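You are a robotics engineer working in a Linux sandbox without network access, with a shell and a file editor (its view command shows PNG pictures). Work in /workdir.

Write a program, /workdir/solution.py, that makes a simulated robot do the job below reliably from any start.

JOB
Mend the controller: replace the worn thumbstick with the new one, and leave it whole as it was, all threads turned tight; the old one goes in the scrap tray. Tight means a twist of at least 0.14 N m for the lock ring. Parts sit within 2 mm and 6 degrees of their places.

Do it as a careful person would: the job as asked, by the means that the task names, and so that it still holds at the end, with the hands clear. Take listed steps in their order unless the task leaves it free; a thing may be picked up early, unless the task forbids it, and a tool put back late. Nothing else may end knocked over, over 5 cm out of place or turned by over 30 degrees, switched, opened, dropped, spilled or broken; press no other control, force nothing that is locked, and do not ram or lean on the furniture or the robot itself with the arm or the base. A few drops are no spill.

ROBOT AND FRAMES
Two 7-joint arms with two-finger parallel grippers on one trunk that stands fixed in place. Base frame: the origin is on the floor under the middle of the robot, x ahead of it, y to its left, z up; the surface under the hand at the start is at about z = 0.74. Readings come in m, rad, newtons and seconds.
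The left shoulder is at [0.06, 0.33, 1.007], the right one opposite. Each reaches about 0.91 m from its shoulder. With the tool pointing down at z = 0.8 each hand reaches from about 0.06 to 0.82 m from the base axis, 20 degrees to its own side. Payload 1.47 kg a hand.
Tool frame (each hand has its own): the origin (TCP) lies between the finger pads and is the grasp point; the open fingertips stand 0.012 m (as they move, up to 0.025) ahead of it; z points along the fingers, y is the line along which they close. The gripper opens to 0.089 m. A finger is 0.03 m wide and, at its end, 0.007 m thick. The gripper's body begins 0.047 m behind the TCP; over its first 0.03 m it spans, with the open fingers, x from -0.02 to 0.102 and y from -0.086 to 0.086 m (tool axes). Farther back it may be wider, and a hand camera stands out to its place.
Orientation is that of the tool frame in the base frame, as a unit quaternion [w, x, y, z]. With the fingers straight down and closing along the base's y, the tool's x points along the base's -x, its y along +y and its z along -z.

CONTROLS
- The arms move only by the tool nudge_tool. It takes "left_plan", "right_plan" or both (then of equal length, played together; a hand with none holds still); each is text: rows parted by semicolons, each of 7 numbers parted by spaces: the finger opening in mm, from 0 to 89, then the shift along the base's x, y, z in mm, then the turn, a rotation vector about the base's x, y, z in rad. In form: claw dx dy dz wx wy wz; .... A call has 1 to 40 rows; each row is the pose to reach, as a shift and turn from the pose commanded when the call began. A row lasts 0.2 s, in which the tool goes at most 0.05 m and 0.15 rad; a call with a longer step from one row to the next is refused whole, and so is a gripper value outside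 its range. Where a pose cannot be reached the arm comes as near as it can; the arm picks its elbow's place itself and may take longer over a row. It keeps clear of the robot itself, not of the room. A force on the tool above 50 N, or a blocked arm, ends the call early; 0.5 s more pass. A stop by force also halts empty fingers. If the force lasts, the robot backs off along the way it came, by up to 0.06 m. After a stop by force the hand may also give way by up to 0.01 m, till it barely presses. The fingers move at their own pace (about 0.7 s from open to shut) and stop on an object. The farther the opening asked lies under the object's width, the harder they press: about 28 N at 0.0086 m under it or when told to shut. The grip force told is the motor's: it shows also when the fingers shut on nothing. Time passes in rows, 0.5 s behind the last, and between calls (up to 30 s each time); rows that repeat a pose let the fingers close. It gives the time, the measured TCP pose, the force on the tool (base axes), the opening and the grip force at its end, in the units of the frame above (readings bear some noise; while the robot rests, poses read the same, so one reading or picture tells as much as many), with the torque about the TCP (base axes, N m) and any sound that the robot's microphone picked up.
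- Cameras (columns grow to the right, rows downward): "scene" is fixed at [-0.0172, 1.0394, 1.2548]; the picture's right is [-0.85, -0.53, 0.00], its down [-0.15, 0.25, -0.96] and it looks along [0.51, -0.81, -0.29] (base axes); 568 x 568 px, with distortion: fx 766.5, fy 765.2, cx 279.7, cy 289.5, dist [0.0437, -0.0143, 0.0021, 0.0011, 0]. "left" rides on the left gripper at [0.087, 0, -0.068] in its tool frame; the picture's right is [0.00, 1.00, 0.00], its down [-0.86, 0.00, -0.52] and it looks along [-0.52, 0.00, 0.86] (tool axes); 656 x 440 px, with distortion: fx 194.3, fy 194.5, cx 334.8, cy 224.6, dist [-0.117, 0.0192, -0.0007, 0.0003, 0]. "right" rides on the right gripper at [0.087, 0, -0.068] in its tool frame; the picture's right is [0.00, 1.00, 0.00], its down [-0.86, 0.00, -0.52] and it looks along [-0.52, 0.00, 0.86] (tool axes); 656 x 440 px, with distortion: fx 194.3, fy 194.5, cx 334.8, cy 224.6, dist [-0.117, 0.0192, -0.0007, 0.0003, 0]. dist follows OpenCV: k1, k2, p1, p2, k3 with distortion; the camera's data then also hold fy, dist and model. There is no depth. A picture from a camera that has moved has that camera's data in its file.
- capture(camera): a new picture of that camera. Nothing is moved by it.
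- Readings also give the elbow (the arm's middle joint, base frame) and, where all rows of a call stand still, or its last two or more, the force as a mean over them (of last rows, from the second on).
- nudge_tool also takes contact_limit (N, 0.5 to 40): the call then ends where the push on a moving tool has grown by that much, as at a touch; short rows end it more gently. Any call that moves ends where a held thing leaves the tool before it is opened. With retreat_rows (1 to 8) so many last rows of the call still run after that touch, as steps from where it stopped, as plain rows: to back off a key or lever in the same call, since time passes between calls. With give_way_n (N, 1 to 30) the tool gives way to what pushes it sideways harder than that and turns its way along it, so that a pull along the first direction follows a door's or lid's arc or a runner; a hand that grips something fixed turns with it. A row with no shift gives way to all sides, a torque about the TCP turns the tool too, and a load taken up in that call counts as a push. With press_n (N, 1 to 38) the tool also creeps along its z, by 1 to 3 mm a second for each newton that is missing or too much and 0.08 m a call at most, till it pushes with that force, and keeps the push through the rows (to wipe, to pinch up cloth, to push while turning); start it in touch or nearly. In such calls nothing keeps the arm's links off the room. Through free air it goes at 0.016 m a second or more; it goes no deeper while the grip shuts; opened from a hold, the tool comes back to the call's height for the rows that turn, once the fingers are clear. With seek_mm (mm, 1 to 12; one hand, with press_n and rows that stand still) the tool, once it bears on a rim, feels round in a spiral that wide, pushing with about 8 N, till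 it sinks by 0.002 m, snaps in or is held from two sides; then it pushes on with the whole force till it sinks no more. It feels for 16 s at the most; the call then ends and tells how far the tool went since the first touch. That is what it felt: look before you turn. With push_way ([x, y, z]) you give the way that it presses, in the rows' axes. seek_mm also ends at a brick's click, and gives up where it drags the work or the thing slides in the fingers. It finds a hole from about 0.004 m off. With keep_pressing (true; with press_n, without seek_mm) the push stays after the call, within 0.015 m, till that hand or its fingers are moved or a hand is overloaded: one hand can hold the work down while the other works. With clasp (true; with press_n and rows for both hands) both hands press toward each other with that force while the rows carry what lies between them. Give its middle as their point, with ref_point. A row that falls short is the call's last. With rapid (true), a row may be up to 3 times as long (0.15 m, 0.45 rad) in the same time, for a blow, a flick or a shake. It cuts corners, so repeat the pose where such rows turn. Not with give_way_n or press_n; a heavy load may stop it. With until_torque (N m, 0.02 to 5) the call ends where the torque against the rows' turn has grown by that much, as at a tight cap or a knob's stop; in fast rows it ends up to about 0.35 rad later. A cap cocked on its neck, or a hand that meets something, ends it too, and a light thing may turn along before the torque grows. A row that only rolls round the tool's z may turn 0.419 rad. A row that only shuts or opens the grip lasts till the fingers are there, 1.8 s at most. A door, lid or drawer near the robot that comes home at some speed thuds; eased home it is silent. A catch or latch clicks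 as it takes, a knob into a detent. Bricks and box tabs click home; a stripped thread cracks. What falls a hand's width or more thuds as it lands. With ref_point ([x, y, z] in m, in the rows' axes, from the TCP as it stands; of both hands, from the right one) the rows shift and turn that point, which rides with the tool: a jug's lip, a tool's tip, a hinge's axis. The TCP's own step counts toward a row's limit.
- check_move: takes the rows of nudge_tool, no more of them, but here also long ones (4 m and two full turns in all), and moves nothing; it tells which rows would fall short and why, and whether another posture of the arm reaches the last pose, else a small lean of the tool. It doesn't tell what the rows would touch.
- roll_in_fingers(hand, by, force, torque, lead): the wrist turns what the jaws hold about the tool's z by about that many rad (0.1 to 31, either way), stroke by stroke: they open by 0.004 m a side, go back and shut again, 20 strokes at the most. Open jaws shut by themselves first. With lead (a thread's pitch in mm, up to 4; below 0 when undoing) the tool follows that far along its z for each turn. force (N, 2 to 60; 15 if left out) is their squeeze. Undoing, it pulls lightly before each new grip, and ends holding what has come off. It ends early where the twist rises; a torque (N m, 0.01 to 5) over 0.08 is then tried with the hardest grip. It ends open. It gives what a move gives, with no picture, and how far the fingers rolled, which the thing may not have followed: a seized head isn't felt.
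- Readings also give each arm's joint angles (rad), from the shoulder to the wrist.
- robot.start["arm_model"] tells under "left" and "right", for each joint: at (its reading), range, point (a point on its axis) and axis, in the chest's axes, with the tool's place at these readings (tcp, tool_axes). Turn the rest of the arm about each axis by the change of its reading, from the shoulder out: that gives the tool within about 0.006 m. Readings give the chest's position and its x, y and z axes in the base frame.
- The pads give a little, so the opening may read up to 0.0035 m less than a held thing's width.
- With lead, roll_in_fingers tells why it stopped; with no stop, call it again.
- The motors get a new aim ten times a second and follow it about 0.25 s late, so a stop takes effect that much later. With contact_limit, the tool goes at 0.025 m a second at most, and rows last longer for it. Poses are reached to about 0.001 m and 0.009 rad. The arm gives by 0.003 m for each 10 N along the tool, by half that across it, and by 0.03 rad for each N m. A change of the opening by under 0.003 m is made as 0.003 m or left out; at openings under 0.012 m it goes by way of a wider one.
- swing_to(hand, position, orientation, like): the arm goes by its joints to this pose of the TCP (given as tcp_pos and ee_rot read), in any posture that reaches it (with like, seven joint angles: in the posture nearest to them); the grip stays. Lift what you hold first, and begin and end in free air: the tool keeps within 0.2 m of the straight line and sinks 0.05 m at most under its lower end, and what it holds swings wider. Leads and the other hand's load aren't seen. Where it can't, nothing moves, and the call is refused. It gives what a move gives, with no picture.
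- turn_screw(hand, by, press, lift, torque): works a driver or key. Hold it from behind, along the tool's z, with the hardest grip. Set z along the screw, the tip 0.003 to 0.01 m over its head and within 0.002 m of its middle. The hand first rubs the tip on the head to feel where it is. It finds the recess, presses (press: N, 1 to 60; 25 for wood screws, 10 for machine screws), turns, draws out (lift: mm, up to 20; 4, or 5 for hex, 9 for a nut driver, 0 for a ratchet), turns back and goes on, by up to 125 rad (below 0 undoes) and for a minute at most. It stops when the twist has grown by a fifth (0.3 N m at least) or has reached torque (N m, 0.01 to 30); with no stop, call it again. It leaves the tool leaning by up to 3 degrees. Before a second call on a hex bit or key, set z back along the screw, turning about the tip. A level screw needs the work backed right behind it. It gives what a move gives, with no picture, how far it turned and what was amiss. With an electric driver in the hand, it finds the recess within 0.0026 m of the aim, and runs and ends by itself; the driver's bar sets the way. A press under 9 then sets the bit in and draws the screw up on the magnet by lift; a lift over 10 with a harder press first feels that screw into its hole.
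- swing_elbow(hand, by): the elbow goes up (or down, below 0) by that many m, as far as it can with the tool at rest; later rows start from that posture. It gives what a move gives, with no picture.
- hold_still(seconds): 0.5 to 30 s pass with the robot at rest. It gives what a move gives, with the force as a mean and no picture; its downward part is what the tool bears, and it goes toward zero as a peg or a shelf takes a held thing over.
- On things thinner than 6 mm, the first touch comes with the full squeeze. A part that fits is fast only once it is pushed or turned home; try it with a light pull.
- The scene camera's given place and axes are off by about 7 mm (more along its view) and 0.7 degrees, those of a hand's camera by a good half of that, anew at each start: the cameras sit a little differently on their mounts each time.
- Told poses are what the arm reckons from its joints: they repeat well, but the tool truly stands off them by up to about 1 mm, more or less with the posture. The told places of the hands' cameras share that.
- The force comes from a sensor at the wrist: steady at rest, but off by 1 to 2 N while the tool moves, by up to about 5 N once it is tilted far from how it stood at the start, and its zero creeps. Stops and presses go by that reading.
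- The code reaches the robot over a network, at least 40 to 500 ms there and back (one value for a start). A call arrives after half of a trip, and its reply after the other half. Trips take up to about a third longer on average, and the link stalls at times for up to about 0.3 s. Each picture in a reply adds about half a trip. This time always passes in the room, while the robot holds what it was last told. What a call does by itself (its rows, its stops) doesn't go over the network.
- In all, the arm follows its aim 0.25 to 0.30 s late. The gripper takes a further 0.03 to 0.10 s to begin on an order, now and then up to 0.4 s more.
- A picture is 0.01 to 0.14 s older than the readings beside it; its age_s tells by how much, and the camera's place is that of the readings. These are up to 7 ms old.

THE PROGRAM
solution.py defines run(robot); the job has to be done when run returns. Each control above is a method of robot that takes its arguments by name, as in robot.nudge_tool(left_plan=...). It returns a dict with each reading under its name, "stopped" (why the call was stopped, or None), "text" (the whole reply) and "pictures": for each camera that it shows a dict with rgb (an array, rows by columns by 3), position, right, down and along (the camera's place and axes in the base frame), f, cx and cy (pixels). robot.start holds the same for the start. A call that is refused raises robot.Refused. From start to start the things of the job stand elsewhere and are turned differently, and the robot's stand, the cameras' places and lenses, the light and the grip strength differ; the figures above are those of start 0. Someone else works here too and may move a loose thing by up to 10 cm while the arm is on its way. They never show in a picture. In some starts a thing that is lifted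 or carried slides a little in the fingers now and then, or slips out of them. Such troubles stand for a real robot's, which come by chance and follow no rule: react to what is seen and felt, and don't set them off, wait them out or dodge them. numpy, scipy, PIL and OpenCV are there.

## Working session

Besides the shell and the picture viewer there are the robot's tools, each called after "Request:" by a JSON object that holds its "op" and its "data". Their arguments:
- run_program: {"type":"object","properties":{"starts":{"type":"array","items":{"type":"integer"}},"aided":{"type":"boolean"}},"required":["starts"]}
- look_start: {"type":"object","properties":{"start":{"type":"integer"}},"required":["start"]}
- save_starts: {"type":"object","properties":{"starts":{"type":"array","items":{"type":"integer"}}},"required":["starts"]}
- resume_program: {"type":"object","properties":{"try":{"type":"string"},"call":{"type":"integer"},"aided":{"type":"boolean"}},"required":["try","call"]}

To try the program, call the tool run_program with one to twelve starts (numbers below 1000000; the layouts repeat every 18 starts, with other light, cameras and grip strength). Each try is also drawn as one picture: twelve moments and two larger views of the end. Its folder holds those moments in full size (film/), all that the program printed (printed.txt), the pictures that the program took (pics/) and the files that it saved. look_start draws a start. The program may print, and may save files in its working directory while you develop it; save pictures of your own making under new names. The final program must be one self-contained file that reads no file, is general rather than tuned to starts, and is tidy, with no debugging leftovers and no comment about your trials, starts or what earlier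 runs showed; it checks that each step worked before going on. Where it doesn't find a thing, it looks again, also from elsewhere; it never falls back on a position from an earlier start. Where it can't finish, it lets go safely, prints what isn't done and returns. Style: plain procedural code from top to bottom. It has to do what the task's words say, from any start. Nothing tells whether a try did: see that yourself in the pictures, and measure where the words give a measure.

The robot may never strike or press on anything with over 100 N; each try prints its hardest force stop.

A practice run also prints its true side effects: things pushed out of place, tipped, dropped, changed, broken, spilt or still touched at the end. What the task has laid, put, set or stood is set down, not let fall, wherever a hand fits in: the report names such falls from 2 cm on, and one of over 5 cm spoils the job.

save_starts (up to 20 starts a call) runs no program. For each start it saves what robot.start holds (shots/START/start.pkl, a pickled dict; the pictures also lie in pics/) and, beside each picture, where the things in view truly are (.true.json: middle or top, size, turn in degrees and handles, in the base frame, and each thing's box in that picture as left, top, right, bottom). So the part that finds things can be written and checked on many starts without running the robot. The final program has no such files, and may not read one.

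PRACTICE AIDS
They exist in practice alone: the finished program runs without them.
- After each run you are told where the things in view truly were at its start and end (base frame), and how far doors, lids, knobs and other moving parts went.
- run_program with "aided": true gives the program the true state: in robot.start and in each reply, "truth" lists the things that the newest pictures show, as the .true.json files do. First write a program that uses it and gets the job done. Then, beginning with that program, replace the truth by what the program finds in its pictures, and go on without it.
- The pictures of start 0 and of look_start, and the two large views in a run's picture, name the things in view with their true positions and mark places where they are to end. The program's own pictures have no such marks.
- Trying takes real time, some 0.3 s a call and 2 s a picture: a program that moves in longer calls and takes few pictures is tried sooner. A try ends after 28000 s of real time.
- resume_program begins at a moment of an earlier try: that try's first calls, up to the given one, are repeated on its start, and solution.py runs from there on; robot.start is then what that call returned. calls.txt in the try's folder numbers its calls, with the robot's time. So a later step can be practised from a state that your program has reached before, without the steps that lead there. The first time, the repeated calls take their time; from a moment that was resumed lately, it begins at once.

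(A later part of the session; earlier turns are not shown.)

```bash
cd /workdir && ls && wc -l src/*.py && cat build.sh && ls -d runs/* 2>/dev/null | tail -20
```

```text
G.json
G2.json
aided.py
build.sh
cal.pkl
dev.py
dev2.py
ed.py
exp1.py
final.py
hook_drop.py
lib0.py
lib1.py
off.py
pics
runs
shots
solution.py
src
start0
summ.py
t1.py
t10.py
t11.py
t12.py
t13.py
t14.py
t15.py
t16.py
t17.py
t18.py
t19.py
t2.py
t20.py
t21.py
t22.py
t23.py
t24.py
t25.py
t3.py
t4.py
t5.py
t6.py
t7.py
t8.py
t9.py
tmp
tr.sh
util.py
vis.py
  113 src/a_geometry.py
   64 src/b_parts.py
  201 src/c_vision.py
  134 src/d_motion.py
  338 src/e_table.py
  398 src/f_job.py
   65 src/z_dev.py
 1313 total
#!/bin/bash
# build.sh [dev [extra.py]]
cd /workdir
cat src/[a-f]_*.py > final.py
if [ "$1" = dev ]; then
  (cat final.py; [ -n "$2" ] && cat $2; echo "_WRAP='survey find_controller find_tray spot_part search_around locate free_spot clutter_at feel_table calibrate plan_grasp shut_on still_there pick_up check_hold touch_down set_aside lay_in_tray lies_in_tray sits_at reach_into_controller take_out insert put_in scrap take_off tray_still_there unscrew_ring ring_is_tight tighten_ring'"; cat src/z_dev.py) > solution.py
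else cp final.py solution.py; fi
python -c "import ast;ast.parse(open('solution.py').read())" && wc -l solution.py
runs/017_start131
runs/017_start132
runs/017_start133
runs/017_start134
runs/018_start127
runs/018_start128
runs/018_start129
runs/018_start130
runs/018_start132
runs/018_start134
runs/018_start135
runs/018_start136
runs/019_start127
runs/019_start132
runs/019_start135
runs/019_start136
runs/019_start137
runs/019_start138
runs/019_start139
runs/019_start140
```

```bash
cd /workdir && cat src/a_geometry.py src/b_parts.py
```

```text
"""Swaps the controller's worn thumbstick for the new one, with the left arm and its camera.

Things are found by laying edge models of them over the pictures. Poses are 4 x 4 matrices in the
base frame. A part's origin lies under its middle, with z along its axis; the controller's origin
lies on the table under the middle of its head, with x pointing away from the handle.
"""
import itertools

import cv2
import numpy as np
from scipy.optimize import least_squares
from scipy.spatial.transform import Rotation

MM = 0.001


# ---------------------------------------------------------------- poses

def frame(position=(0, 0, 0), turn=(0, 0, 0)):
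    pose = np.eye(4)
    pose[:3, :3] = Rotation.from_rotvec(turn).as_matrix()
    pose[:3, 3] = position
    return pose


def apply(pose, points):
    return np.asarray(points) @ pose[:3, :3].T + pose[:3, 3]


def nudged(pose, shift=(0, 0, 0), turn=(0, 0, 0)):
    """The pose shifted along, and turned in place about, the axes that it is given in."""
    result = frame(pose[:3, 3] + shift, turn)
    result[:3, :3] = result[:3, :3] @ pose[:3, :3]
    return result


def difference(start, goal):
    """The shift and the turn that take one pose to another."""
    return goal[:3, 3] - start[:3, 3], Rotation.from_matrix(goal[:3, :3] @ start[:3, :3].T).as_rotvec()


def heading(pose):
    return np.arctan2(pose[1, 0], pose[0, 0])


def wrapped(angle, period=2 * np.pi):
    return (angle + period / 2) % period - period / 2


# ---------------------------------------------------------------- shapes
# An edge point is a row of 12 numbers: its place, its direction, and the normals of the two faces
# that meet there. It shows where one of the faces looks at the camera and the other looks away.

def rim(radius, z, slopes=(0, 180), at=(0, 0), count=36):
    """A level circle between faces whose normals rise by these angles; by default a marking."""
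    angle = (np.arange(count) + 0.5) * 2 * np.pi / count
    out = np.stack([np.cos(angle), np.sin(angle), 0 * angle], 1)
    normals = [out * np.cos(slope) + [0, 0, np.sin(slope)] for slope in np.radians(slopes)]
    return np.hstack([out * radius + [*at, z], np.cross([0, 0, 1], out), *normals])


def line(start, end, count, normal=(0, 0, 0), other=(0, 0, 0)):
    run = np.subtract(end, start)
    places = start + np.linspace(0.12, 0.88, count)[:, None] * run
    return np.hstack([places, np.tile([*run / np.linalg.norm(run), *normal, *other], (count, 1))])


def moved(edges, pose):
    directions = edges[:, 3:].reshape(-1, 3) @ pose[:3, :3].T
    return np.hstack([apply(pose, edges[:, :3]), directions.reshape(-1, 9)])


def around(edges, count):
    return np.vstack([moved(edges, frame(turn=(0, 0, 2 * np.pi * k / count))) for k in range(count)])


def mirrored(edges):
    return np.vstack([edges, edges * np.tile([1, -1, 1], 4)])


def flank(radius, low, high):
    return around(line((radius, 0, low), (radius, 0, high), 3, (1, -0.132, 0), (1, 0.132, 0)), 24)


def wall(start, end, height, count):
    out = (end[1] - start[1], start[0] - end[0], 0)
    return np.vstack([line((*start, height), (*end, height), count, out, (0, 0, 1)),
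                      line((*start, 0), (*end, 0), count, out, (0, 0, -1))])


def shape(edges, tubes=(), boxes=()):
    """Edges with the solids that hide them, given in mm.

    A tube is x, y, inner and outer radius, bottom and top; a box is its ranges in x, y and z.
    """
    edges = np.vstack(edges)
    edges[:, :3] *= MM
    return {'edges': edges, 'tubes': np.reshape(tubes, (-1, 6)) * MM, 'boxes': np.reshape(boxes, (-1, 6)) * MM}


def core(model):
    """Points inside a shape's tubes."""
    return np.vstack([rim((inner + outer) / 2, (bottom + top) / 2, at=(x, y), count=12)[:, :3]
                      for x, y, inner, outer, bottom, top in model['tubes']])


def joined(*items):
    """One shape made of several, each given with its place."""
    return {'edges': np.vstack([moved(part['edges'], frame(at)) for part, at in items]),
            'tubes': np.vstack([part['tubes'] + [x, y, 0, 0, z, z] for part, (x, y, z) in items]),
            'boxes': np.vstack([part['boxes'] + np.repeat(at, 2) for part, at in items])}


NO_EDGES = np.zeros((0, 12))
RING = shape([rim(27.8, 0.6, (-90, 0), count=48), rim(27.2, 10.5, (0, 90), count=48),
              rim(21.9, 10.85, count=48), rim(24.25, 0.25, (180, 270))],
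             tubes=[[0, 0, 22.3, 26.5, 8.5, 10], [0, 0, 24.3, 26.5, 1, 9]])
PLAIN_PLATE = shape([rim(20.9, 16.6, (0, 90), count=48), rim(23.75, 0, (-90, 0), count=48)],
                    tubes=[[0, 0, 0, 20.6, 1, 16.2], [0, 0, 0, 23, 0.6, 2]])
HOLES = shape([rim(7.9, 16.65, at=(7.3, 0), count=24), mirrored(rim(3.7, 16.65, at=(-10.4, 8.05), count=16))])
PLATE = dict(joined((PLAIN_PLATE, (0, 0, 0)), (HOLES, (0, 0, 0))), plain=PLAIN_PLATE)
COLLAR = shape([rim(10.7, -0.1, (-90, 0)), rim(10.8, 6.95, (0, 90)), flank(10.85, 1, 7),
                rim(7.25, 6.65, (90, 180), count=24), rim(7.6, 0.25, (180, 270), count=24)],
               tubes=[[0, 0, 8, 10.3, 0.8, 6.3]])
PATCH = (1, 0, -0.35), (-1, 0, -0.35)
STICK_SIDE = np.vstack([line((8.4, -8.4, 11.45), (8.4, 8.4, 11.45), 8),
                        line((8.4, 8.4, 0), (8.4, 8.4, 11.45), 4, (1, 0, 0), (0, 1, 0)),
                        line((8.4, -5, 0.85), (8.4, 5, 0.85), 5, *PATCH),
                        line((8.4, -5, 8.7), (8.4, 5, 8.7), 5, *PATCH),
                        mirrored(line((8.4, 5, 0.85), (8.4, 5, 8.7), 3, *PATCH))])
STICK = shape([around(STICK_SIDE, 4), rim(6.55, 12.45, (-15, 15), count=20), rim(5.7, 15.75, (15, 45), count=20),
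               rim(3.3, 18.15, (45, 75), count=20), rim(6.7, 24.65, (-90, 0), count=28),
               rim(6.65, 31.6, (0, 90), count=28), flank(6.7, 24, 32)],
              tubes=[[0, 0, 0, 6.4, 25, 31.2], [0, 0, 0, 4.5, 11, 17]], boxes=[[-8.1, 8.1, -8.1, 8.1, 0.3, 11]])
WORN_STICK = dict(STICK, clarity=0.7)
CRADLE_HALF = np.vstack([wall((39.9, 0), (39.9, 39.9), 6.4, 8), wall((39.9, 39.9), (-24, 39.9), 6.4, 12),
                         wall((-27.75, 43), (-27.75, 62.1), 2.75, 4), wall((-27.75, 62.1), (-52.15, 62.1), 2.75, 5),
                         wall((-52.15, 62.1), (-52.15, 43), 2.75, 4), wall((-56, 39.9), (-114.85, 39.9), 6.4, 12),
                         wall((-114.85, 39.9), (-114.85, 18), 6.4, 4)])
CRADLE = shape([mirrored(CRADLE_HALF)],
               tubes=[[0, 0, 0, 16, 6, 25], [0, 0, 0, 26, 25, 45], [0, 0, 0, 22, 45, 48.5],
                      [-10.4, 8, 0, 3, 48, 65], [-10.4, -8, 0, 3, 48, 65]],
               boxes=[[-114.5, 39.5, -39.5, 39.5, 0.3, 6], [-52, -28, -62, 62, 0.3, 2.4],
                      [-118, -20, -19, 19, 10, 42], [-96, -62, -30, 30, 6, 36]])
CONTROLLER = joined((CRADLE, (0, 0, 0)), (dict(RING, edges=RING['edges'][:96]), (0, 0, 42 * MM)),
                    (PLATE, (0, 0, 49 * MM)), (shape([NO_EDGES], tubes=[[7, 0, 0, 7.5, 45, 77.5]]), (0, 0, 0)))
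TRAY = shape([NO_EDGES], boxes=[[-55, 55, -42.5, 42.5, 0, 4], [-55, 55, -42.5, -39, 0, 26], [-55, 55, 39, 42.5, 0, 26],
                                [-55, -51.5, -42.5, 42.5, 0, 26], [51.5, 55, -42.5, 42.5, 0, 26]])

# sides: how many turns of the part look alike (0: round).
# rests: the leans at which it can stay on a level surface, each with how far from that it may be let go.
# seat: its place in the controller, in mm. entry: how many mm above that it first meets its fit.
# shows: the least share of its outline that pictures bear out when it sits there.
# grips: the width gripped, the height at which, and how far the fingers stand forward of the middle, in mm;
# the first is the one that fits into the controller.
THUMBSTICK = {'sides': 4, 'rests': {0: 0.35, 1.66: 0.5},
              'seat': (7, 0, 44), 'entry': 8, 'shows': 0.39, 'grips': [(16.8, 9.3, 4), (13.8, 27.5, 0)]}
PARTS = {
    'lock ring': {'shape': RING, 'colour': 'any', 'sides': 0, 'rests': {0: 0.9, np.pi / 2: 0.08, np.pi: 0.9},
                  'seat': (0, 0, 46), 'entry': 14, 'shows': 0.31, 'grips': [(54.3, 5, 0)]},
    'face plate': {'shape': PLATE, 'colour': 'any', 'sides': 1, 'rests': {0: 0.8, 1.75: 0.1, np.pi: 0.8},
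                   'seat': (0, 0, 49), 'entry': 16, 'shows': 0.41, 'grips': [(41.9, 9.5, 0)]},
    'dust collar': {'shape': COLLAR, 'colour': 'orange', 'sides': 0, 'rests': {0: 0.8, np.pi / 2: 0.1},
                    'seat': (7, 0, 55), 'entry': 24, 'shows': 0.39, 'grips': [(21.6, 5.3, 4)]},
    'worn thumbstick': dict(THUMBSTICK, shape=WORN_STICK, colour='brown'),
    'new thumbstick': dict(THUMBSTICK, shape=STICK, colour='black'),
}
THREAD_LENGTH = 4 * MM
THREAD_PITCH_MM = 2
TIGHTENING_TORQUE = 0.25
TESTING_TORQUE = 0.19
CONTROLLER_TOP = 77 * MM
CRADLE_FLOOR = 6.4 * MM
TRAY_FLOOR = 4 * MM
TABLE_COLOUR = np.array([100, 120, 105])
```

```bash
cd /workdir && cat src/c_vision.py src/d_motion.py
```

```text
# ---------------------------------------------------------------- pictures

RED, GREEN, BLUE = range(3)


def tip_ahead(gap):
    """How far the fingertips stand ahead of the tool's origin at this opening."""
    return np.interp(gap / MM, [30, 42, 54, 68, 89], [25.2, 24, 22, 19, 12]) * MM


def hand_boxes(gap):
    """Fingers, finger links and the gripper's body, in the tool frame."""
    inner, tip = gap / 2 / MM, tip_ahead(gap) / MM
    side = np.array([[-15.5, 15.5, inner - 0.3, inner + 7.5, tip - 42, tip],
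                     [-12, 12, inner, inner + 11.5, tip - 45, tip - 14],
                     [-14, 14, inner + 2, inner + 26, -50, tip - 40]])
    other_side = side[:, [0, 1, 3, 2, 4, 5]] * [1, 1, -1, -1, 1, 1]
    return MM * np.vstack([side, other_side, [-25, 36, -86, 86, -200, -47]])


def make_view(picture, tool, gap, correction, colour_gain):
    camera = frame(picture['position'])
    camera[:3, :3] = Rotation.from_matrix(np.stack([picture[k] for k in ('right', 'down', 'along')], 1)).as_matrix()
    image = cv2.GaussianBlur((picture['rgb'] * colour_gain).astype(np.float32), (0, 0), 0.7)
    return {'lens': picture, 'camera': camera @ correction, 'tool': tool, 'gap': gap, 'image': image}


def pixels(view, points):
    lens = view['lens']
    seen = apply(np.linalg.inv(view['camera']), points)
    depth = np.maximum(seen[..., 2], 0.01)
    x, y = seen[..., 0] / depth, seen[..., 1] / depth
    k1, k2, p1, p2, k3 = lens['dist']
    r2 = x * x + y * y
    swell = 1 + r2 * (k1 + r2 * (k2 + r2 * k3))
    return np.stack([lens['f'] * (x * swell + 2 * p1 * x * y + p2 * (r2 + 2 * x * x)) + lens['cx'],
                     lens['fy'] * (y * swell + 2 * p2 * x * y + p1 * (r2 + 2 * y * y)) + lens['cy']], -1)


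def sample(image, spots):
    """The image's values at a two-dimensional array of pixel positions."""
    return cv2.remap(image, spots.astype(np.float32), None, cv2.INTER_LINEAR)


def behind_boxes(eye, points, boxes):
    ray = (eye - points)[:, None] + 1e-9
    first, second = (boxes[:, 0::2] - points[:, None]) / ray, (boxes[:, 1::2] - points[:, None]) / ray
    entry, leave = np.minimum(first, second).max(2), np.maximum(first, second).min(2)
    return (np.minimum(leave, 1) > np.maximum(entry, 0)).any(1)


def in_sight(view, points):
    """Which points lie in the picture and are not covered by the hand."""
    spots = pixels(view, points)
    height, width = view['image'].shape[:2]
    to_tool = np.linalg.inv(view['tool'])
    covered = behind_boxes(apply(to_tool, view['camera'][:3, 3]), apply(to_tool, points), hand_boxes(view['gap']))
    return ~covered & (spots > 6).all(1) & (spots < [width - 7, height - 7]).all(1)


def visible_edges(view, model, pose):
    edges = model['edges']
    eye = apply(np.linalg.inv(pose), view['camera'][:3, 3])
    rays = eye - edges[:, :3]
    edges = edges[(rays * edges[:, 6:9]).sum(1) * (rays * edges[:, 9:]).sum(1) <= 1e-12]
    points = edges[:, :3]
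    rays = (eye - points) / np.linalg.norm(eye - points, axis=1, keepdims=True)
    hidden = ~in_sight(view, apply(pose, points)) | behind_boxes(eye, points, model['boxes'])
    way = points[:, None] + rays[:, None] * np.geomspace(0.001, 0.12, 45)[:, None]
    for x, y, inner, outer, bottom, top in model['tubes']:
        radius = np.hypot(way[..., 0] - x, way[..., 1] - y)
        hidden |= ((radius >= inner) & (radius < outer) & (way[..., 2] > bottom) & (way[..., 2] < top)).any(1)
    return edges[~hidden]


def outline(view, edges, pose):
    """Where edge points fall in the picture, and the direction across the edge there."""
    spots = pixels(view, apply(pose, edges[:, :3]))
    along = pixels(view, apply(pose, edges[:, :3] + 1e-4 * edges[:, 3:6])) - spots
    along /= np.linalg.norm(along, axis=1, keepdims=True) + 1e-12
    return spots, along[:, ::-1] * [1, -1]


def relative_step(first, second):
    """The difference between two colours, with hue stressed, in units of a just clear edge."""
    step = first - second
    step = step + 0.73 * (step - step.mean(-1, keepdims=True))
    return step / (0.12 * ((first + second).mean(-1, keepdims=True) / 2 + 25))


def nearest_edges(view, spots, across, reach):
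    """For each spot, how many pixels across it the picture has an edge, and how clear that is."""
    offsets = np.arange(-reach - 0.5, reach + 0.51, 0.25)
    way, half = spots[:, None] + offsets[:, None] * across[:, None], 0.7 * across[:, None]
    first, second = sample(view['image'], way + half), sample(view['image'], way - half)
    clear = (relative_step(first, second) ** 2).sum(-1)
    steep = cv2.GaussianBlur(np.sqrt(clear) * ((first + second).mean(-1) + 50), (7, 1), 1.2)
    peak = (steep >= np.roll(steep, 1, 1)) & (steep > np.roll(steep, -1, 1))
    peak[:, [0, -1]] = False
    row = np.arange(len(spots))
    best = np.maximum(np.argmax(peak * steep * np.exp(-0.5 * (offsets / reach) ** 2), 1), 1)
    before, top, after = (steep[row, best + k] for k in (-1, 0, 1))
    between = 0.125 * (before - after) / np.minimum(before - 2 * top + after, -1e-6)
    found, clear = peak[row, best], clear[row, best]
    return offsets[best] + found * between, found * clear / (1 + clear)


def fit(views, model, pose, slack, camera_slack=(0,) * 6, reaches=(3, 2, 1.5, 1.2, 1.2)):
    """Pulls a model onto the edges in the views.

    The slacks say how far the pose and the camera may be off (shifts, then turns; 0 holds one).
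    Returns the pose, the share of its outline that the pictures bear out, and the camera's correction.
    """
    spread = np.array([*slack, *camera_slack], float)
    free = np.flatnonzero(spread)
    change = np.zeros(12)

    def changed(by):
        return nudged(pose, by[:3], by[3:6]), frame(by[6:9], by[9:])

    def misses(by):
        guess, correction = changed(by)
        return np.concatenate([((pixels(dict(view, camera=view['camera'] @ correction), apply(guess, points)) - marks)
                                * across).sum(1) for view, points, marks, across, _ in matches])

    for reach in reaches:
        guess, correction = changed(change)
        matches = []
        for view in views:
            corrected = dict(view, camera=view['camera'] @ correction)
            edges = visible_edges(corrected, model, guess)
            if len(edges) >= 10:
                spots, across = outline(corrected, edges, guess)
                offsets, clear = nearest_edges(view, spots, across, reach)
                matches.append((view, edges[:, :3], spots + offsets[:, None] * across, across, clear))
        if not matches:
            return pose, 0.0, np.eye(4)
        clear = np.concatenate([match[4] for match in matches])
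        miss = misses(change)
        slopes = np.stack([(misses(change + 1e-5 * np.eye(12)[k]) - miss) / 1e-5 for k in free], 1)
        for _ in range(4):
            weight = clear / (1 + (miss / (0.25 * reach)) ** 2)
            step = np.linalg.solve(slopes.T @ (weight[:, None] * slopes) + np.diag(spread[free] ** -2),
                                   slopes.T @ (weight * miss) + change[free] / spread[free] ** 2)
            change[free] -= step
            miss = miss - slopes @ step
    guess, correction = changed(change)
    return guess, float(np.mean(clear * np.exp(-(miss / 0.7) ** 2))) / model.get('clarity', 1), correction


def edge_field(view):
    """For each pixel, how clear its edge is and, as a doubled angle, which way it runs."""
    if 'field' not in view:
        image = view['image']
        sideways, down = (0.7 * relative_step(np.roll(image, -1, axis), np.roll(image, 1, axis)) for axis in (1, 0))
        xx, yy, xy = (sideways ** 2).sum(-1), (down ** 2).sum(-1), (sideways * down).sum(-1)
        view['field'] = np.dstack([xx - yy, 2 * xy]) / (2 + xx + yy)[..., None]
    return view['field']


def tint(colours, channel):
    """How far one colour channel stands out from the other two."""
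    level = colours.mean(-1)
    return 1.5 * (colours[..., channel] - level) / (level + 15)


def colour_share(view, points, colour):
    """For each row of points, the share that shows this colour."""
    colours = sample(view['image'], pixels(view, points))
    level, red, green, blue = colours.mean(-1), *(tint(colours, channel) for channel in (RED, GREEN, BLUE))
    return {'any': level >= 0, 'black': level < 70, 'brown': (level > 25) & (red > 0) & (red < 0.3),
            'orange': (red > 0.15) & (green - blue > 0.2)}[colour].mean(1)


def best_shift(view, model, pose, shifts, colour=None):
    """The score and pose of the shift under which the model best follows the picture's edges and, if given, colour."""
    edges = visible_edges(view, model, pose)
    if len(edges) < 20:
        return 0.0, pose
    x, y = outline(view, edges, pose)[1].T
    field = sample(edge_field(view), pixels(view, apply(pose, edges[:, :3]) + shifts[:, None]))
    scores = (field[..., 0] * (x * x - y * y) + field[..., 1] * 2 * x * y).sum(1) / (len(edges) + 10)
    if colour:
        scores *= colour_share(view, apply(pose, core(model)) + shifts[:, None], colour)
    return scores.max(), nudged(pose, shifts[np.argmax(scores)])


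def ranked(scored):
    return sorted(scored, key=lambda item: -item[0])


def best(scored):
    return ranked(scored)[0]


def square(half, step):
    """Level shifts on a square grid."""
    ticks = np.arange(-half, half + step / 2, step)
    return np.stack(np.meshgrid(ticks, ticks, [0]), -1).reshape(-1, 3)


# ---------------------------------------------------------------- the arm

SHOULDER = np.array([0.06, 0.33, 1.007])
RIGHT_ARM_RAISED = [0.15, 0.05, 0, 1.45, 0, 1.64, -2.6]
state = {}


def act(control, **arguments):
    reply = getattr(state['robot'], control)(**arguments)
    if 'left_tcp_pos' in reply:
        state['reading'] = reply
    return reply


def tool():
    w, x, y, z = state['reading']['left_ee_rot']
    return frame(state['reading']['left_tcp_pos'], Rotation.from_quat([x, y, z, w]).as_rotvec())


def finger_gap():
    return state['reading']['left_finger_gap']


def look():
    picture = act('capture', camera='left')['pictures']['left']
    return make_view(picture, tool(), finger_gap(), state['camera_correction'], state['colour_gain'])


def hand_pose(position, yaw, tilt=0.0):
    """Fingers down with the camera on the side of this heading, then tilted to point that way."""
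    return frame(position, (0, 0, yaw)) @ frame(turn=(0, -tilt, 0)) @ np.diag([1.0, -1, -1, 1])


def bearing(position):
    return np.arctan2(position[1] - SHOULDER[1], position[0] - SHOULDER[0])


def reachable(pose):
    """Whether the wrist, which lies behind and beside the tool, is within the arm's length."""
    back = apply(pose, (0, 0, -0.247)) - SHOULDER
    along = back @ pose[:3, 2]
    across = np.linalg.norm(back - along * pose[:3, 2])
    return 0.2 < np.hypot(along, across - 0.076) < 0.638 and abs(wrapped(heading(pose) - bearing(pose[:3, 3]))) < 3


def move(goal, step=0.04, turn_step=0.14, **options):
    """Moves the tool in a straight line and lets it come to rest; tells whether something stopped it."""
    shift, turn = difference(tool(), goal)
    count = min(int(max(np.linalg.norm(shift) / step, np.linalg.norm(turn) / turn_step)) + 1, 37)
    shares = np.minimum(np.arange(1, count + 4) / count, 1)
    rows = [[state['opening'] / MM, *share * shift / MM, *share * turn] for share in shares]
    reply = act('nudge_tool', left_plan='; '.join(' '.join(f'{n:.4f}' for n in row) for row in rows), **options)
    if state['held'] and finger_gap() < state['opening'] + 2 * MM:
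        print(f"The {state['held']} slipped out of the fingers.")
        state['places'][state['held']] = tool() @ state['in_hand']
        state['held'] = None
    return bool(reply['stopped'])


def settle(goal):
    """Works off what is left of the way to a pose; tells whether the tool is there."""
    for tolerance in np.linspace(0.4, 0.9, 6) * MM:
        shift, turn = difference(tool(), goal)
        if np.linalg.norm(shift * [1, 1, 0.6]) < tolerance and np.linalg.norm(turn) < 0.012:
            break
        move(nudged(tool(), 0.7 * shift, 0.7 * turn) if np.linalg.norm(shift) < 2 * MM else goal, contact_limit=8)
    return np.linalg.norm(difference(tool(), goal)[0]) < 1.5 * MM


def lower(goal, force=4):
    """Goes slowly to a pose; tells whether it touched something on the way."""
    return move(goal, step=2 * MM, contact_limit=force)


def set_fingers(opening):
    state['opening'] = float(np.clip(opening, 0, 0.089))
    act('nudge_tool', left_plan=f"{state['opening'] / MM:.1f} 0 0 0 0 0 0")


def raised(pose, by):
    return nudged(pose, (0, 0, by))


def above_everything(pose):
    """The pose lifted until the fingers and what they hold would pass over the controller."""
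    hanging = max(np.linalg.norm(state['in_hand'][:3, 3]) if state['held'] else 0, 0.03)
    return raised(pose, max(state['table'] + CONTROLLER_TOP + 0.008 + hanging - pose[2, 3], 0))


def rise():
    goal = above_everything(tool())
    if goal[2, 3] > tool()[2, 3] + 2 * MM:
        move(goal, step=0.007)


def travel(goal):
    """Goes up, across and down to a pose, turning the wrist the way that its range allows."""
    rise()
    here = tool()
    wound = state['reading']['left_joint angles'][6]
    wound += wrapped(heading(here) - bearing(here[:3, 3]) - wound)
    turn = wrapped(heading(goal) - bearing(goal[:3, 3])) - wound
    while abs(turn) > 2:
        move(nudged(tool(), turn=(0, 0, 1.6 * np.sign(turn))))
        turn -= 1.6 * np.sign(turn)
    high = above_everything(goal)
    move(high, step=0.02 if state['held'] else 0.04)
    if high[2, 3] > goal[2, 3] + MM:
        move(goal, step=0.01, contact_limit=6)


def look_down(position, height=0.115):
    """A picture from straight above a place, with the hand leaning out of the light."""
    yaw = bearing(position)
    for back, tilt in (0.06, 0.3), (0.06, 0.5), (0.1, 0.6), (0.15, 0.7):
        goal = hand_pose((position[0] - back * np.cos(yaw), position[1] - back * np.sin(yaw), state['table'] + height),
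                         yaw, tilt)
        if reachable(goal):
            break
    travel(goal)
    return look()


def raise_right_arm():
    """Takes the right arm up and out of the left one's way."""
    model = state['reading']['arm_model']['right']
    pose = frame(state['reading']['chest position'])
    for at, point, axis, angle in zip(model['at'], model['point'], model['axis'], RIGHT_ARM_RAISED):
        pose = pose @ frame(point, np.multiply(axis, angle - at)) @ frame(np.negative(point))
    x, y, z, w = Rotation.from_matrix(pose[:3, :3] @ np.transpose(model['tool_axes'])).as_quat()
    act('swing_to', hand='right', position=apply(pose, model['tcp']).tolist(), orientation=[w, x, y, z],
        like=RIGHT_ARM_RAISED)
```

```bash
cd /workdir && cat src/e_table.py
```

```text
# ---------------------------------------------------------------- what stands on the table

CELL = 2.5 * MM
GRID = np.stack(np.meshgrid(np.arange(0.15, 1.05, CELL), np.arange(-0.5, 0.7, CELL), [0], indexing='ij'), -1)[:, :, 0]
STATIONS = [(0.56, 0.3), (0.6, 0.08), (0.6, -0.1), (0.42, 0.1), (0.68, 0.22), (0.5, -0.2), (0.5, 0.48)]


def cells(points):
    """The rows and columns of the table's grid under these points."""
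    index = np.round((points[..., :2] - GRID[0, 0, :2]) / CELL).astype(int)
    return tuple(np.moveaxis(np.clip(index, 0, np.subtract(GRID.shape[:2], 1)), -1, 0))


def from_above(view, values, height):
    """Per-pixel values laid out on the table's grid at this height; nan where it is not seen."""
    points = GRID + [0, 0, state['table'] + height]
    seen = in_sight(view, points.reshape(-1, 3)).reshape(GRID.shape[:2])
    return np.where(seen, sample(values.astype(np.float32), pixels(view, points)), np.nan)


def disc(radius):
    return cv2.getStructuringElement(cv2.MORPH_ELLIPSE, (2 * round(radius / CELL) + 1,) * 2)


def patches(mask, least_area):
    """The grid points of each large enough patch of a mask, with narrow breaks bridged; largest first."""
    count, labels = cv2.connectedComponents(cv2.morphologyEx(mask.astype(np.uint8), cv2.MORPH_CLOSE, disc(0.012)))
    found = [GRID[labels == label] for label in range(1, count)]
    return sorted((points for points in found if len(points) * CELL ** 2 > least_area), key=len, reverse=True)


def seat_of(name):
    return state['controller'] @ frame(np.multiply(PARTS[name]['seat'], MM))


def solids(without=None):
    """The corner points of each solid piece of the things whose places are known."""
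    ring = rim(1, 0, count=12)[:, :3]
    things = [(CRADLE, state['controller']), (TRAY, state['tray'])]
    things += [(PARTS[name]['shape'], seat_of(name)) for name in state['seated']]
    things += [(PARTS[name]['shape'], pose) for name, pose in state['places'].items()
               if name not in (without, state['held'])]
    for model, pose in things:
        for box in model['boxes']:
            yield apply(pose, np.stack(np.meshgrid(*box.reshape(3, 2)), -1).reshape(-1, 3))
        for x, y, _, radius, *levels in model['tubes']:
            yield apply(pose, np.vstack([ring * radius + [x, y, z] for z in levels]))


def filled(size, corners):
    mask = np.zeros(size, np.uint8)
    cv2.fillConvexPoly(mask, cv2.convexHull(np.round(corners).astype(np.int32)), 1)
    return mask


def heights(without=None):
    """How high things stand over each cell of the table's grid."""
    result = state['surroundings'].copy()
    for corners in solids(without):
        footprint = filled(result.shape, np.stack(cells(corners)[::-1], 1))
        result = np.maximum(result, footprint * np.float32(corners[:, 2].max() - state['table']))
    return result


def map_surroundings(views):
    """Takes all that is neither bare table nor a known thing as a steep slope, such as the leaflet is."""
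    greenest = np.fmax.reduce([from_above(view, cv2.blur(tint(view['image'], GREEN), (3, 3)), 0) for view in views])
    known = cv2.dilate((heights() > 0).astype(np.uint8), disc(0.015)) > 0
    unknown = cv2.morphologyEx((~(greenest > 0.07) & ~known).astype(np.uint8), cv2.MORPH_OPEN, disc(0.02))
    state['surroundings'] = np.minimum(2 * CELL * cv2.distanceTransform(unknown, cv2.DIST_L2, 5), 0.3)


def find_controller(views):
    """The blue patch that looks like the controller, at one place, in two views at least."""
    sightings = []
    for view in views:
        for points in patches(from_above(view, tint(view['image'], BLUE), 6 * MM) > 0.12, 0.002)[:5]:
            middle = (points.min(0) + points.max(0)) / 2 + [0, 0, state['table']]
            long_axis = np.linalg.svd(points - points.mean(0), full_matrices=False)[2][0]
            yaws = np.arctan2(long_axis[1], long_axis[0]) + np.add.outer([0, np.pi], np.arange(-0.24, 0.25, 0.06))
            _, pose = best(best_shift(view, CONTROLLER, frame(middle, (0, 0, yaw)) @ frame((0.037, 0, 0)),
                                      square(0.021, 0.0015)) for yaw in yaws.ravel())
            pose, quality, _ = fit([view], CONTROLLER, pose, (0.01, 0.01, 0, 0, 0, 0.05))
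            if quality > 0.4:
                sightings.append((quality, pose))
    for _, pose in ranked(sightings):
        if sum(np.linalg.norm(pose[:3, 3] - other[:3, 3]) < 0.02 for _, other in sightings) >= 2:
            return pose
    return None


def find_tray(view):
    """The pose of the red patch that has the tray's size, if the view shows it whole."""
    for points in patches(from_above(view, tint(view['image'], RED), 0.024) > 0.45, 0.004):
        (x, y), sides, degrees = cv2.minAreaRect((points[:, :2] / MM).astype(np.float32))
        if 100 < max(sides) < 130 and 76 < min(sides) < 105:
            return frame((x * MM, y * MM, state['table']), (0, 0, np.radians(degrees + 90 * (sides[0] < sides[1]))))
    return None


def tray_still_there():
    """Looks for the tray, from here and then from elsewhere, and notes where it stands now."""
    last = state['tray']
    tray = find_tray(look())
    for station in [last[:2, 3]] + STATIONS:
        if tray is None:
            tray = find_tray(look_down(station, 0.2))
    if tray is None:
        raise RuntimeError('the scrap tray was not found')
    state['tray'] = tray
    return np.linalg.norm(tray[:3, 3] - last[:3, 3]) < 0.015


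def unexplained(view, name):
    """A map of the sharp edges in a view that belong neither to other known things nor to what the hand holds."""
    edges = np.linalg.norm(edge_field(view), axis=2)
    held = [points_of(name, view['tool'] @ state['in_hand'])] if state['held'] else []
    for corners in [*solids(name), *held]:
        edges[cv2.dilate(filled(edges.shape, pixels(view, corners)), np.ones((11, 11))) > 0] = 0
    edges = np.nan_to_num(from_above(view, cv2.blur(np.maximum(edges - 0.3, 0), (3, 3)), 8 * MM))
    return edges * (cv2.dilate(state['surroundings'], disc(0.008)) == 0)


def points_of(name, pose):
    return apply(pose, PARTS[name]['shape']['edges'][:, :3])


def lean(pose):
    return np.arccos(np.clip(pose[2, 2], -1, 1))


def attitudes(name, angle):
    """A part at one lean and all headings, with its middle over the origin and its lowest point level with that."""
    period = 2 * np.pi if np.sin(angle) > 0.01 else 2 * np.pi / (PARTS[name]['sides'] or 24)
    poses = [frame(turn=(0, 0, yaw)) @ frame(turn=(0, angle, 0)) for yaw in np.arange(0, period - 0.1, np.pi / 12)]
    corners = [(points_of(name, pose).min(0), points_of(name, pose).max(0)) for pose in poses]
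    return [nudged(pose, [*-(low + high)[:2] / 2, -low[2]]) for pose, (low, high) in zip(poses, corners)]


def model_at(name, pose):
    """A part's shape; without its markings where it does not stand, as they may then lie any way round."""
    model = PARTS[name]['shape']
    return model if lean(pose) < 1 else model.get('plain', model)


def plausible(view, name, pose, obstacles):
    """Whether a part at this pose is in sight, has its colour there, and does not reach into other things."""
    outside, inside = points_of(name, pose), apply(pose, core(PARTS[name]['shape']))
    coloured = colour_share(view, inside[None], PARTS[name]['colour'])[0]
    buried = max(np.mean(points[:, 2] - state['table'] < obstacles[cells(points)] - 4 * MM)
                 for points in (outside, inside))
    return in_sight(view, outside).mean() > 0.8 and coloured > 0.6 and buried < 0.35


def guesses_near(view, name, place, ways, obstacles):
    """The three likeliest poses, with their scores, of a part that lies in one of these ways near a place."""
    shifts, colour = square(0.018, 0.0012), PARTS[name]['colour']
    scored = ranked(best_shift(view, model_at(name, way), nudged(way, place), shifts, colour) for way in ways)
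    return [(score, pose) for score, pose in scored[:20] if score > 0.12 and plausible(view, name, pose, obstacles)][:3]


def fit_resting(views, name, pose):
    """Fits a part that rests on something level: it may only shift and turn on that."""
    turns = PARTS[name]['sides'] or np.sin(lean(pose)) > 0.1
    return fit(views, model_at(name, pose), pose, (0.01, 0.01, 0, 0, 0, 0.2 * bool(turns)))[:2]


def spot_part(view, name, least_quality=0.42):
    """The pose of a part that rests on the table or on something flat, or None if the view does not show it."""
    obstacles = heights(name)
    radius = np.linalg.norm(PARTS[name]['shape']['edges'][:, :2], axis=1).max()
    clutter = cv2.GaussianBlur(unexplained(view, name).astype(np.float32), (0, 0), 0.8 * radius / CELL)
    peaks = (clutter == cv2.dilate(clutter, disc(0.015))) & (clutter > 0.003)
    middles = list(GRID[peaks][np.argsort(-clutter[peaks])[:30]])
    if name in state['places']:
        middles.insert(0, points_of(name, state['places'][name]).mean(0) * [1, 1, 0])
    found = [(least_quality, None)]
    for middle in middles:
        floor = obstacles[cells(middle)]
        place = middle + [0, 0, state['table'] + floor * (floor < CRADLE_FLOOR)]
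        for angle in PARTS[name]['rests']:
            for _, guess in guesses_near(view, name, place, attitudes(name, angle), obstacles):
                pose, quality = fit_resting([view], name, guess)
                found.append((quality - 0.06 * (angle > 0), pose))
        if best(found)[0] > 0.55:
            break
    return best(found)[1]


def search_around(name):
    """Looks from three sides for a part that may lie askew on other things near its last place.

    Returns the pose, or None, and the view from straight above.
    """
    model, obstacles, last = PARTS[name]['shape'], heights(name), state['places'][name][:3, 3] * [1, 1, 0]
    sideways = frame(turn=(0, 0, bearing(last)))[:3, 1]
    views = [look_down(last + offset * sideways, 0.125) for offset in (0.07, -0.07, 0)]
    leans = np.arange(0, max(PARTS[name]['rests']) + 0.1, np.pi / 10)
    ways = [way for angle in leans for way in attitudes(name, angle)]
    tops, guesses = cv2.dilate(obstacles, disc(0.03)), []
    for middle in last + square(0.072, 0.036):
        for level in np.arange(0, min(tops[cells(middle)], CONTROLLER_TOP) + MM, 0.011):
            guesses += guesses_near(views[2], name, middle + [0, 0, state['table'] + level], ways, obstacles)
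    found = [(0.36, None)]
    for _, pose in ranked(guesses)[:40]:
        depths = np.outer(np.arange(-0.08, 0.08, 0.005), pose[:3, 3] - views[2]['camera'][:3, 3])
        _, pose = best(best_shift(view, model, pose, depths) for view in views[:2])
        pose, _, _ = fit(views, model, pose, (0.01,) * 3 + (0.2,) * 3)
        _, pose = best(best_shift(views[2], model, pose @ frame(turn=(0, 0, spin)), square(0, MM))
                       for spin in np.arange(24) * np.pi / 12)
        pose, quality, _ = fit(views, model, pose, (0.01,) * 3 + (0.2,) * 3)
        if plausible(views[2], name, pose, obstacles):
            found.append((quality, pose))
    return best(found)[1], views[2]


def locate(name, askew=False):
    """Finds a loose part, looking first where it was last known; returns a close view of it."""
    pose = None
    if name in state['places']:
        view = look_down(state['places'][name][:2, 3])
        pose = None if askew else spot_part(view, name)
        if pose is None:
            pose, view = search_around(name)
    for height, station in itertools.product((0.2, 0.12), STATIONS):
        if pose is None:
            pose = spot_part(look_down(station, height), name, 0.33)
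            if pose is not None:
                view = look_down(pose[:2, 3])
                pose = spot_part(view, name)
    if pose is None:
        raise RuntimeError(f'the {name} was not found')
    state['places'][name] = pose
    return view


def free_spot(name, taken=()):
    """A bare place beside the controller's head, well within reach, with room for the hand around it."""
    room = CELL * cv2.distanceTransform((heights(name) == 0).astype(np.uint8), cv2.DIST_L2, 5)
    for spot in taken:
        room = np.minimum(room, np.linalg.norm((GRID - spot)[..., :2], axis=2))
    reach = np.linalg.norm((GRID - SHOULDER)[..., :2], axis=2)
    ahead, aside, _ = np.moveaxis(apply(np.linalg.inv(state['controller']), GRID), -1, 0)
    way = np.hypot(ahead, aside)
    cost = way + 10 * np.maximum(0.085 - room, 0) + 10 * np.maximum(np.abs(reach - 0.5) - 0.1, 0) + (way < 0.14)
    cost += np.maximum(-ahead - np.abs(aside), 0)
    return GRID.reshape(-1, 3)[np.argmin(cost)] + [0, 0, state['table']]


def clutter_at(view, spot):
    near = np.linalg.norm((GRID - spot)[..., :2], axis=2) < 0.04
    return unexplained(view, state['held'])[near].mean()


# ---------------------------------------------------------------- getting to know the place

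def balance_colours():
    """Sets the camera's colours so that the table, which fills most of the view ahead, always looks the same."""
    view = look_down(STATIONS[1], 0.22)
    height, width = view['image'].shape[:2]
    middle = view['image'][height // 4:height * 3 // 4, width // 8:width * 7 // 8]
    state['colour_gain'] = TABLE_COLOUR / np.median(middle, (0, 1))


def survey():
    """Finds the controller and the tray roughly; returns the views that were taken."""
    views = []
    for station in STATIONS:
        views.append(look_down(station, 0.22))
        if len(views) >= 3:
            controller = find_controller(views)
            trays = [tray for tray in map(find_tray, views) if tray is not None]
            if controller is not None and trays:
                state['controller'], state['tray'] = controller, trays[-1]
                return views
    raise RuntimeError('the controller or the scrap tray was not found')


def feel_table(spot):
    """Touches a bare place lightly with the fingertips, to learn the table's height."""
    set_fingers(0.02)
    start = hand_pose(spot + [0, 0, tip_ahead(0.02) + 0.02], heading(state['controller']))
    travel(start)
    if not lower(raised(start, -0.04), 3):
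        raise RuntimeError('the table was not felt')
    state['table'] = state['controller'][2, 3] = state['tray'][2, 3] = tool()[2, 3] - tip_ahead(0.02)


def calibrate():
    """Looks at the controller from several sides, and works out both its pose and how the camera really sits."""
    rough = state['controller']
    rise()
    set_fingers(0.089)
    views, sightings = [], []
    for yaw, back, height in [(0, 60, 190), (1.6, 0, 120), (0, 0, 120), (0, 70, 120),
                              (-1.6, 70, 120), (-1.6, 0, 110), (-1.4, 30, 140)]:
        travel(rough @ frame(turn=(0, 0, yaw)) @ hand_pose((-back * MM, 0, height * MM), 0))
        view = look()
        _, pose = best_shift(view, CONTROLLER, rough, square(0.02, MM))
        pose, quality, _ = fit([view], CONTROLLER, pose, (0.01, 0.01, 0.01, 0, 0, 0.05))
        if quality > 0.35:
            views.append(view)
            sightings.append(pixels(view, apply(pose, CONTROLLER['edges'][::20, :3])))
    if len(views) < 5:
        return False

    def misses(by):
        points = apply(nudged(rough, (by[0], by[1], 0), (0, 0, by[2])), CONTROLLER['edges'][::20, :3])
        return np.ravel([pixels(dict(view, camera=view['camera'] @ frame(by[3:6], by[6:])), points) - seen
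                         for view, seen in zip(views, sightings)])

    by = least_squares(misses, np.zeros(9), loss='soft_l1', x_scale=MM).x
    first = frame(by[3:6], by[6:])
    pose, quality, second = fit([dict(view, camera=view['camera'] @ first) for view in views], CONTROLLER,
                                nudged(rough, (by[0], by[1], 0), (0, 0, by[2])), (0.01, 0.01, 0, 0, 0, 0.02),
                                camera_slack=(0.01,) * 3 + (0.02,) * 3, reaches=(2, 1.5, 1.2, 1.2))
    state['controller'] = pose
    state['camera_correction'] = state['camera_correction'] @ first @ second
    return quality > 0.45


def get_bearings():
    """Finds the controller, the tray and the new thumbstick, and measures the table and the camera."""
    raise_right_arm()
    balance_colours()
    views = survey()
    map_surroundings(views)
    name = 'new thumbstick'
    sightings = [(view, spot_part(view, name)) for view in views]
    fits = [fit_resting([view], name, pose)[::-1] for view, pose in sightings if pose is not None]
    if fits:
        state['places'][name] = best(fits)[1]
    locate(name)
    feel_table(free_spot(None))
    if not (calibrate() or calibrate()):
        raise RuntimeError('the controller could not be measured')
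```

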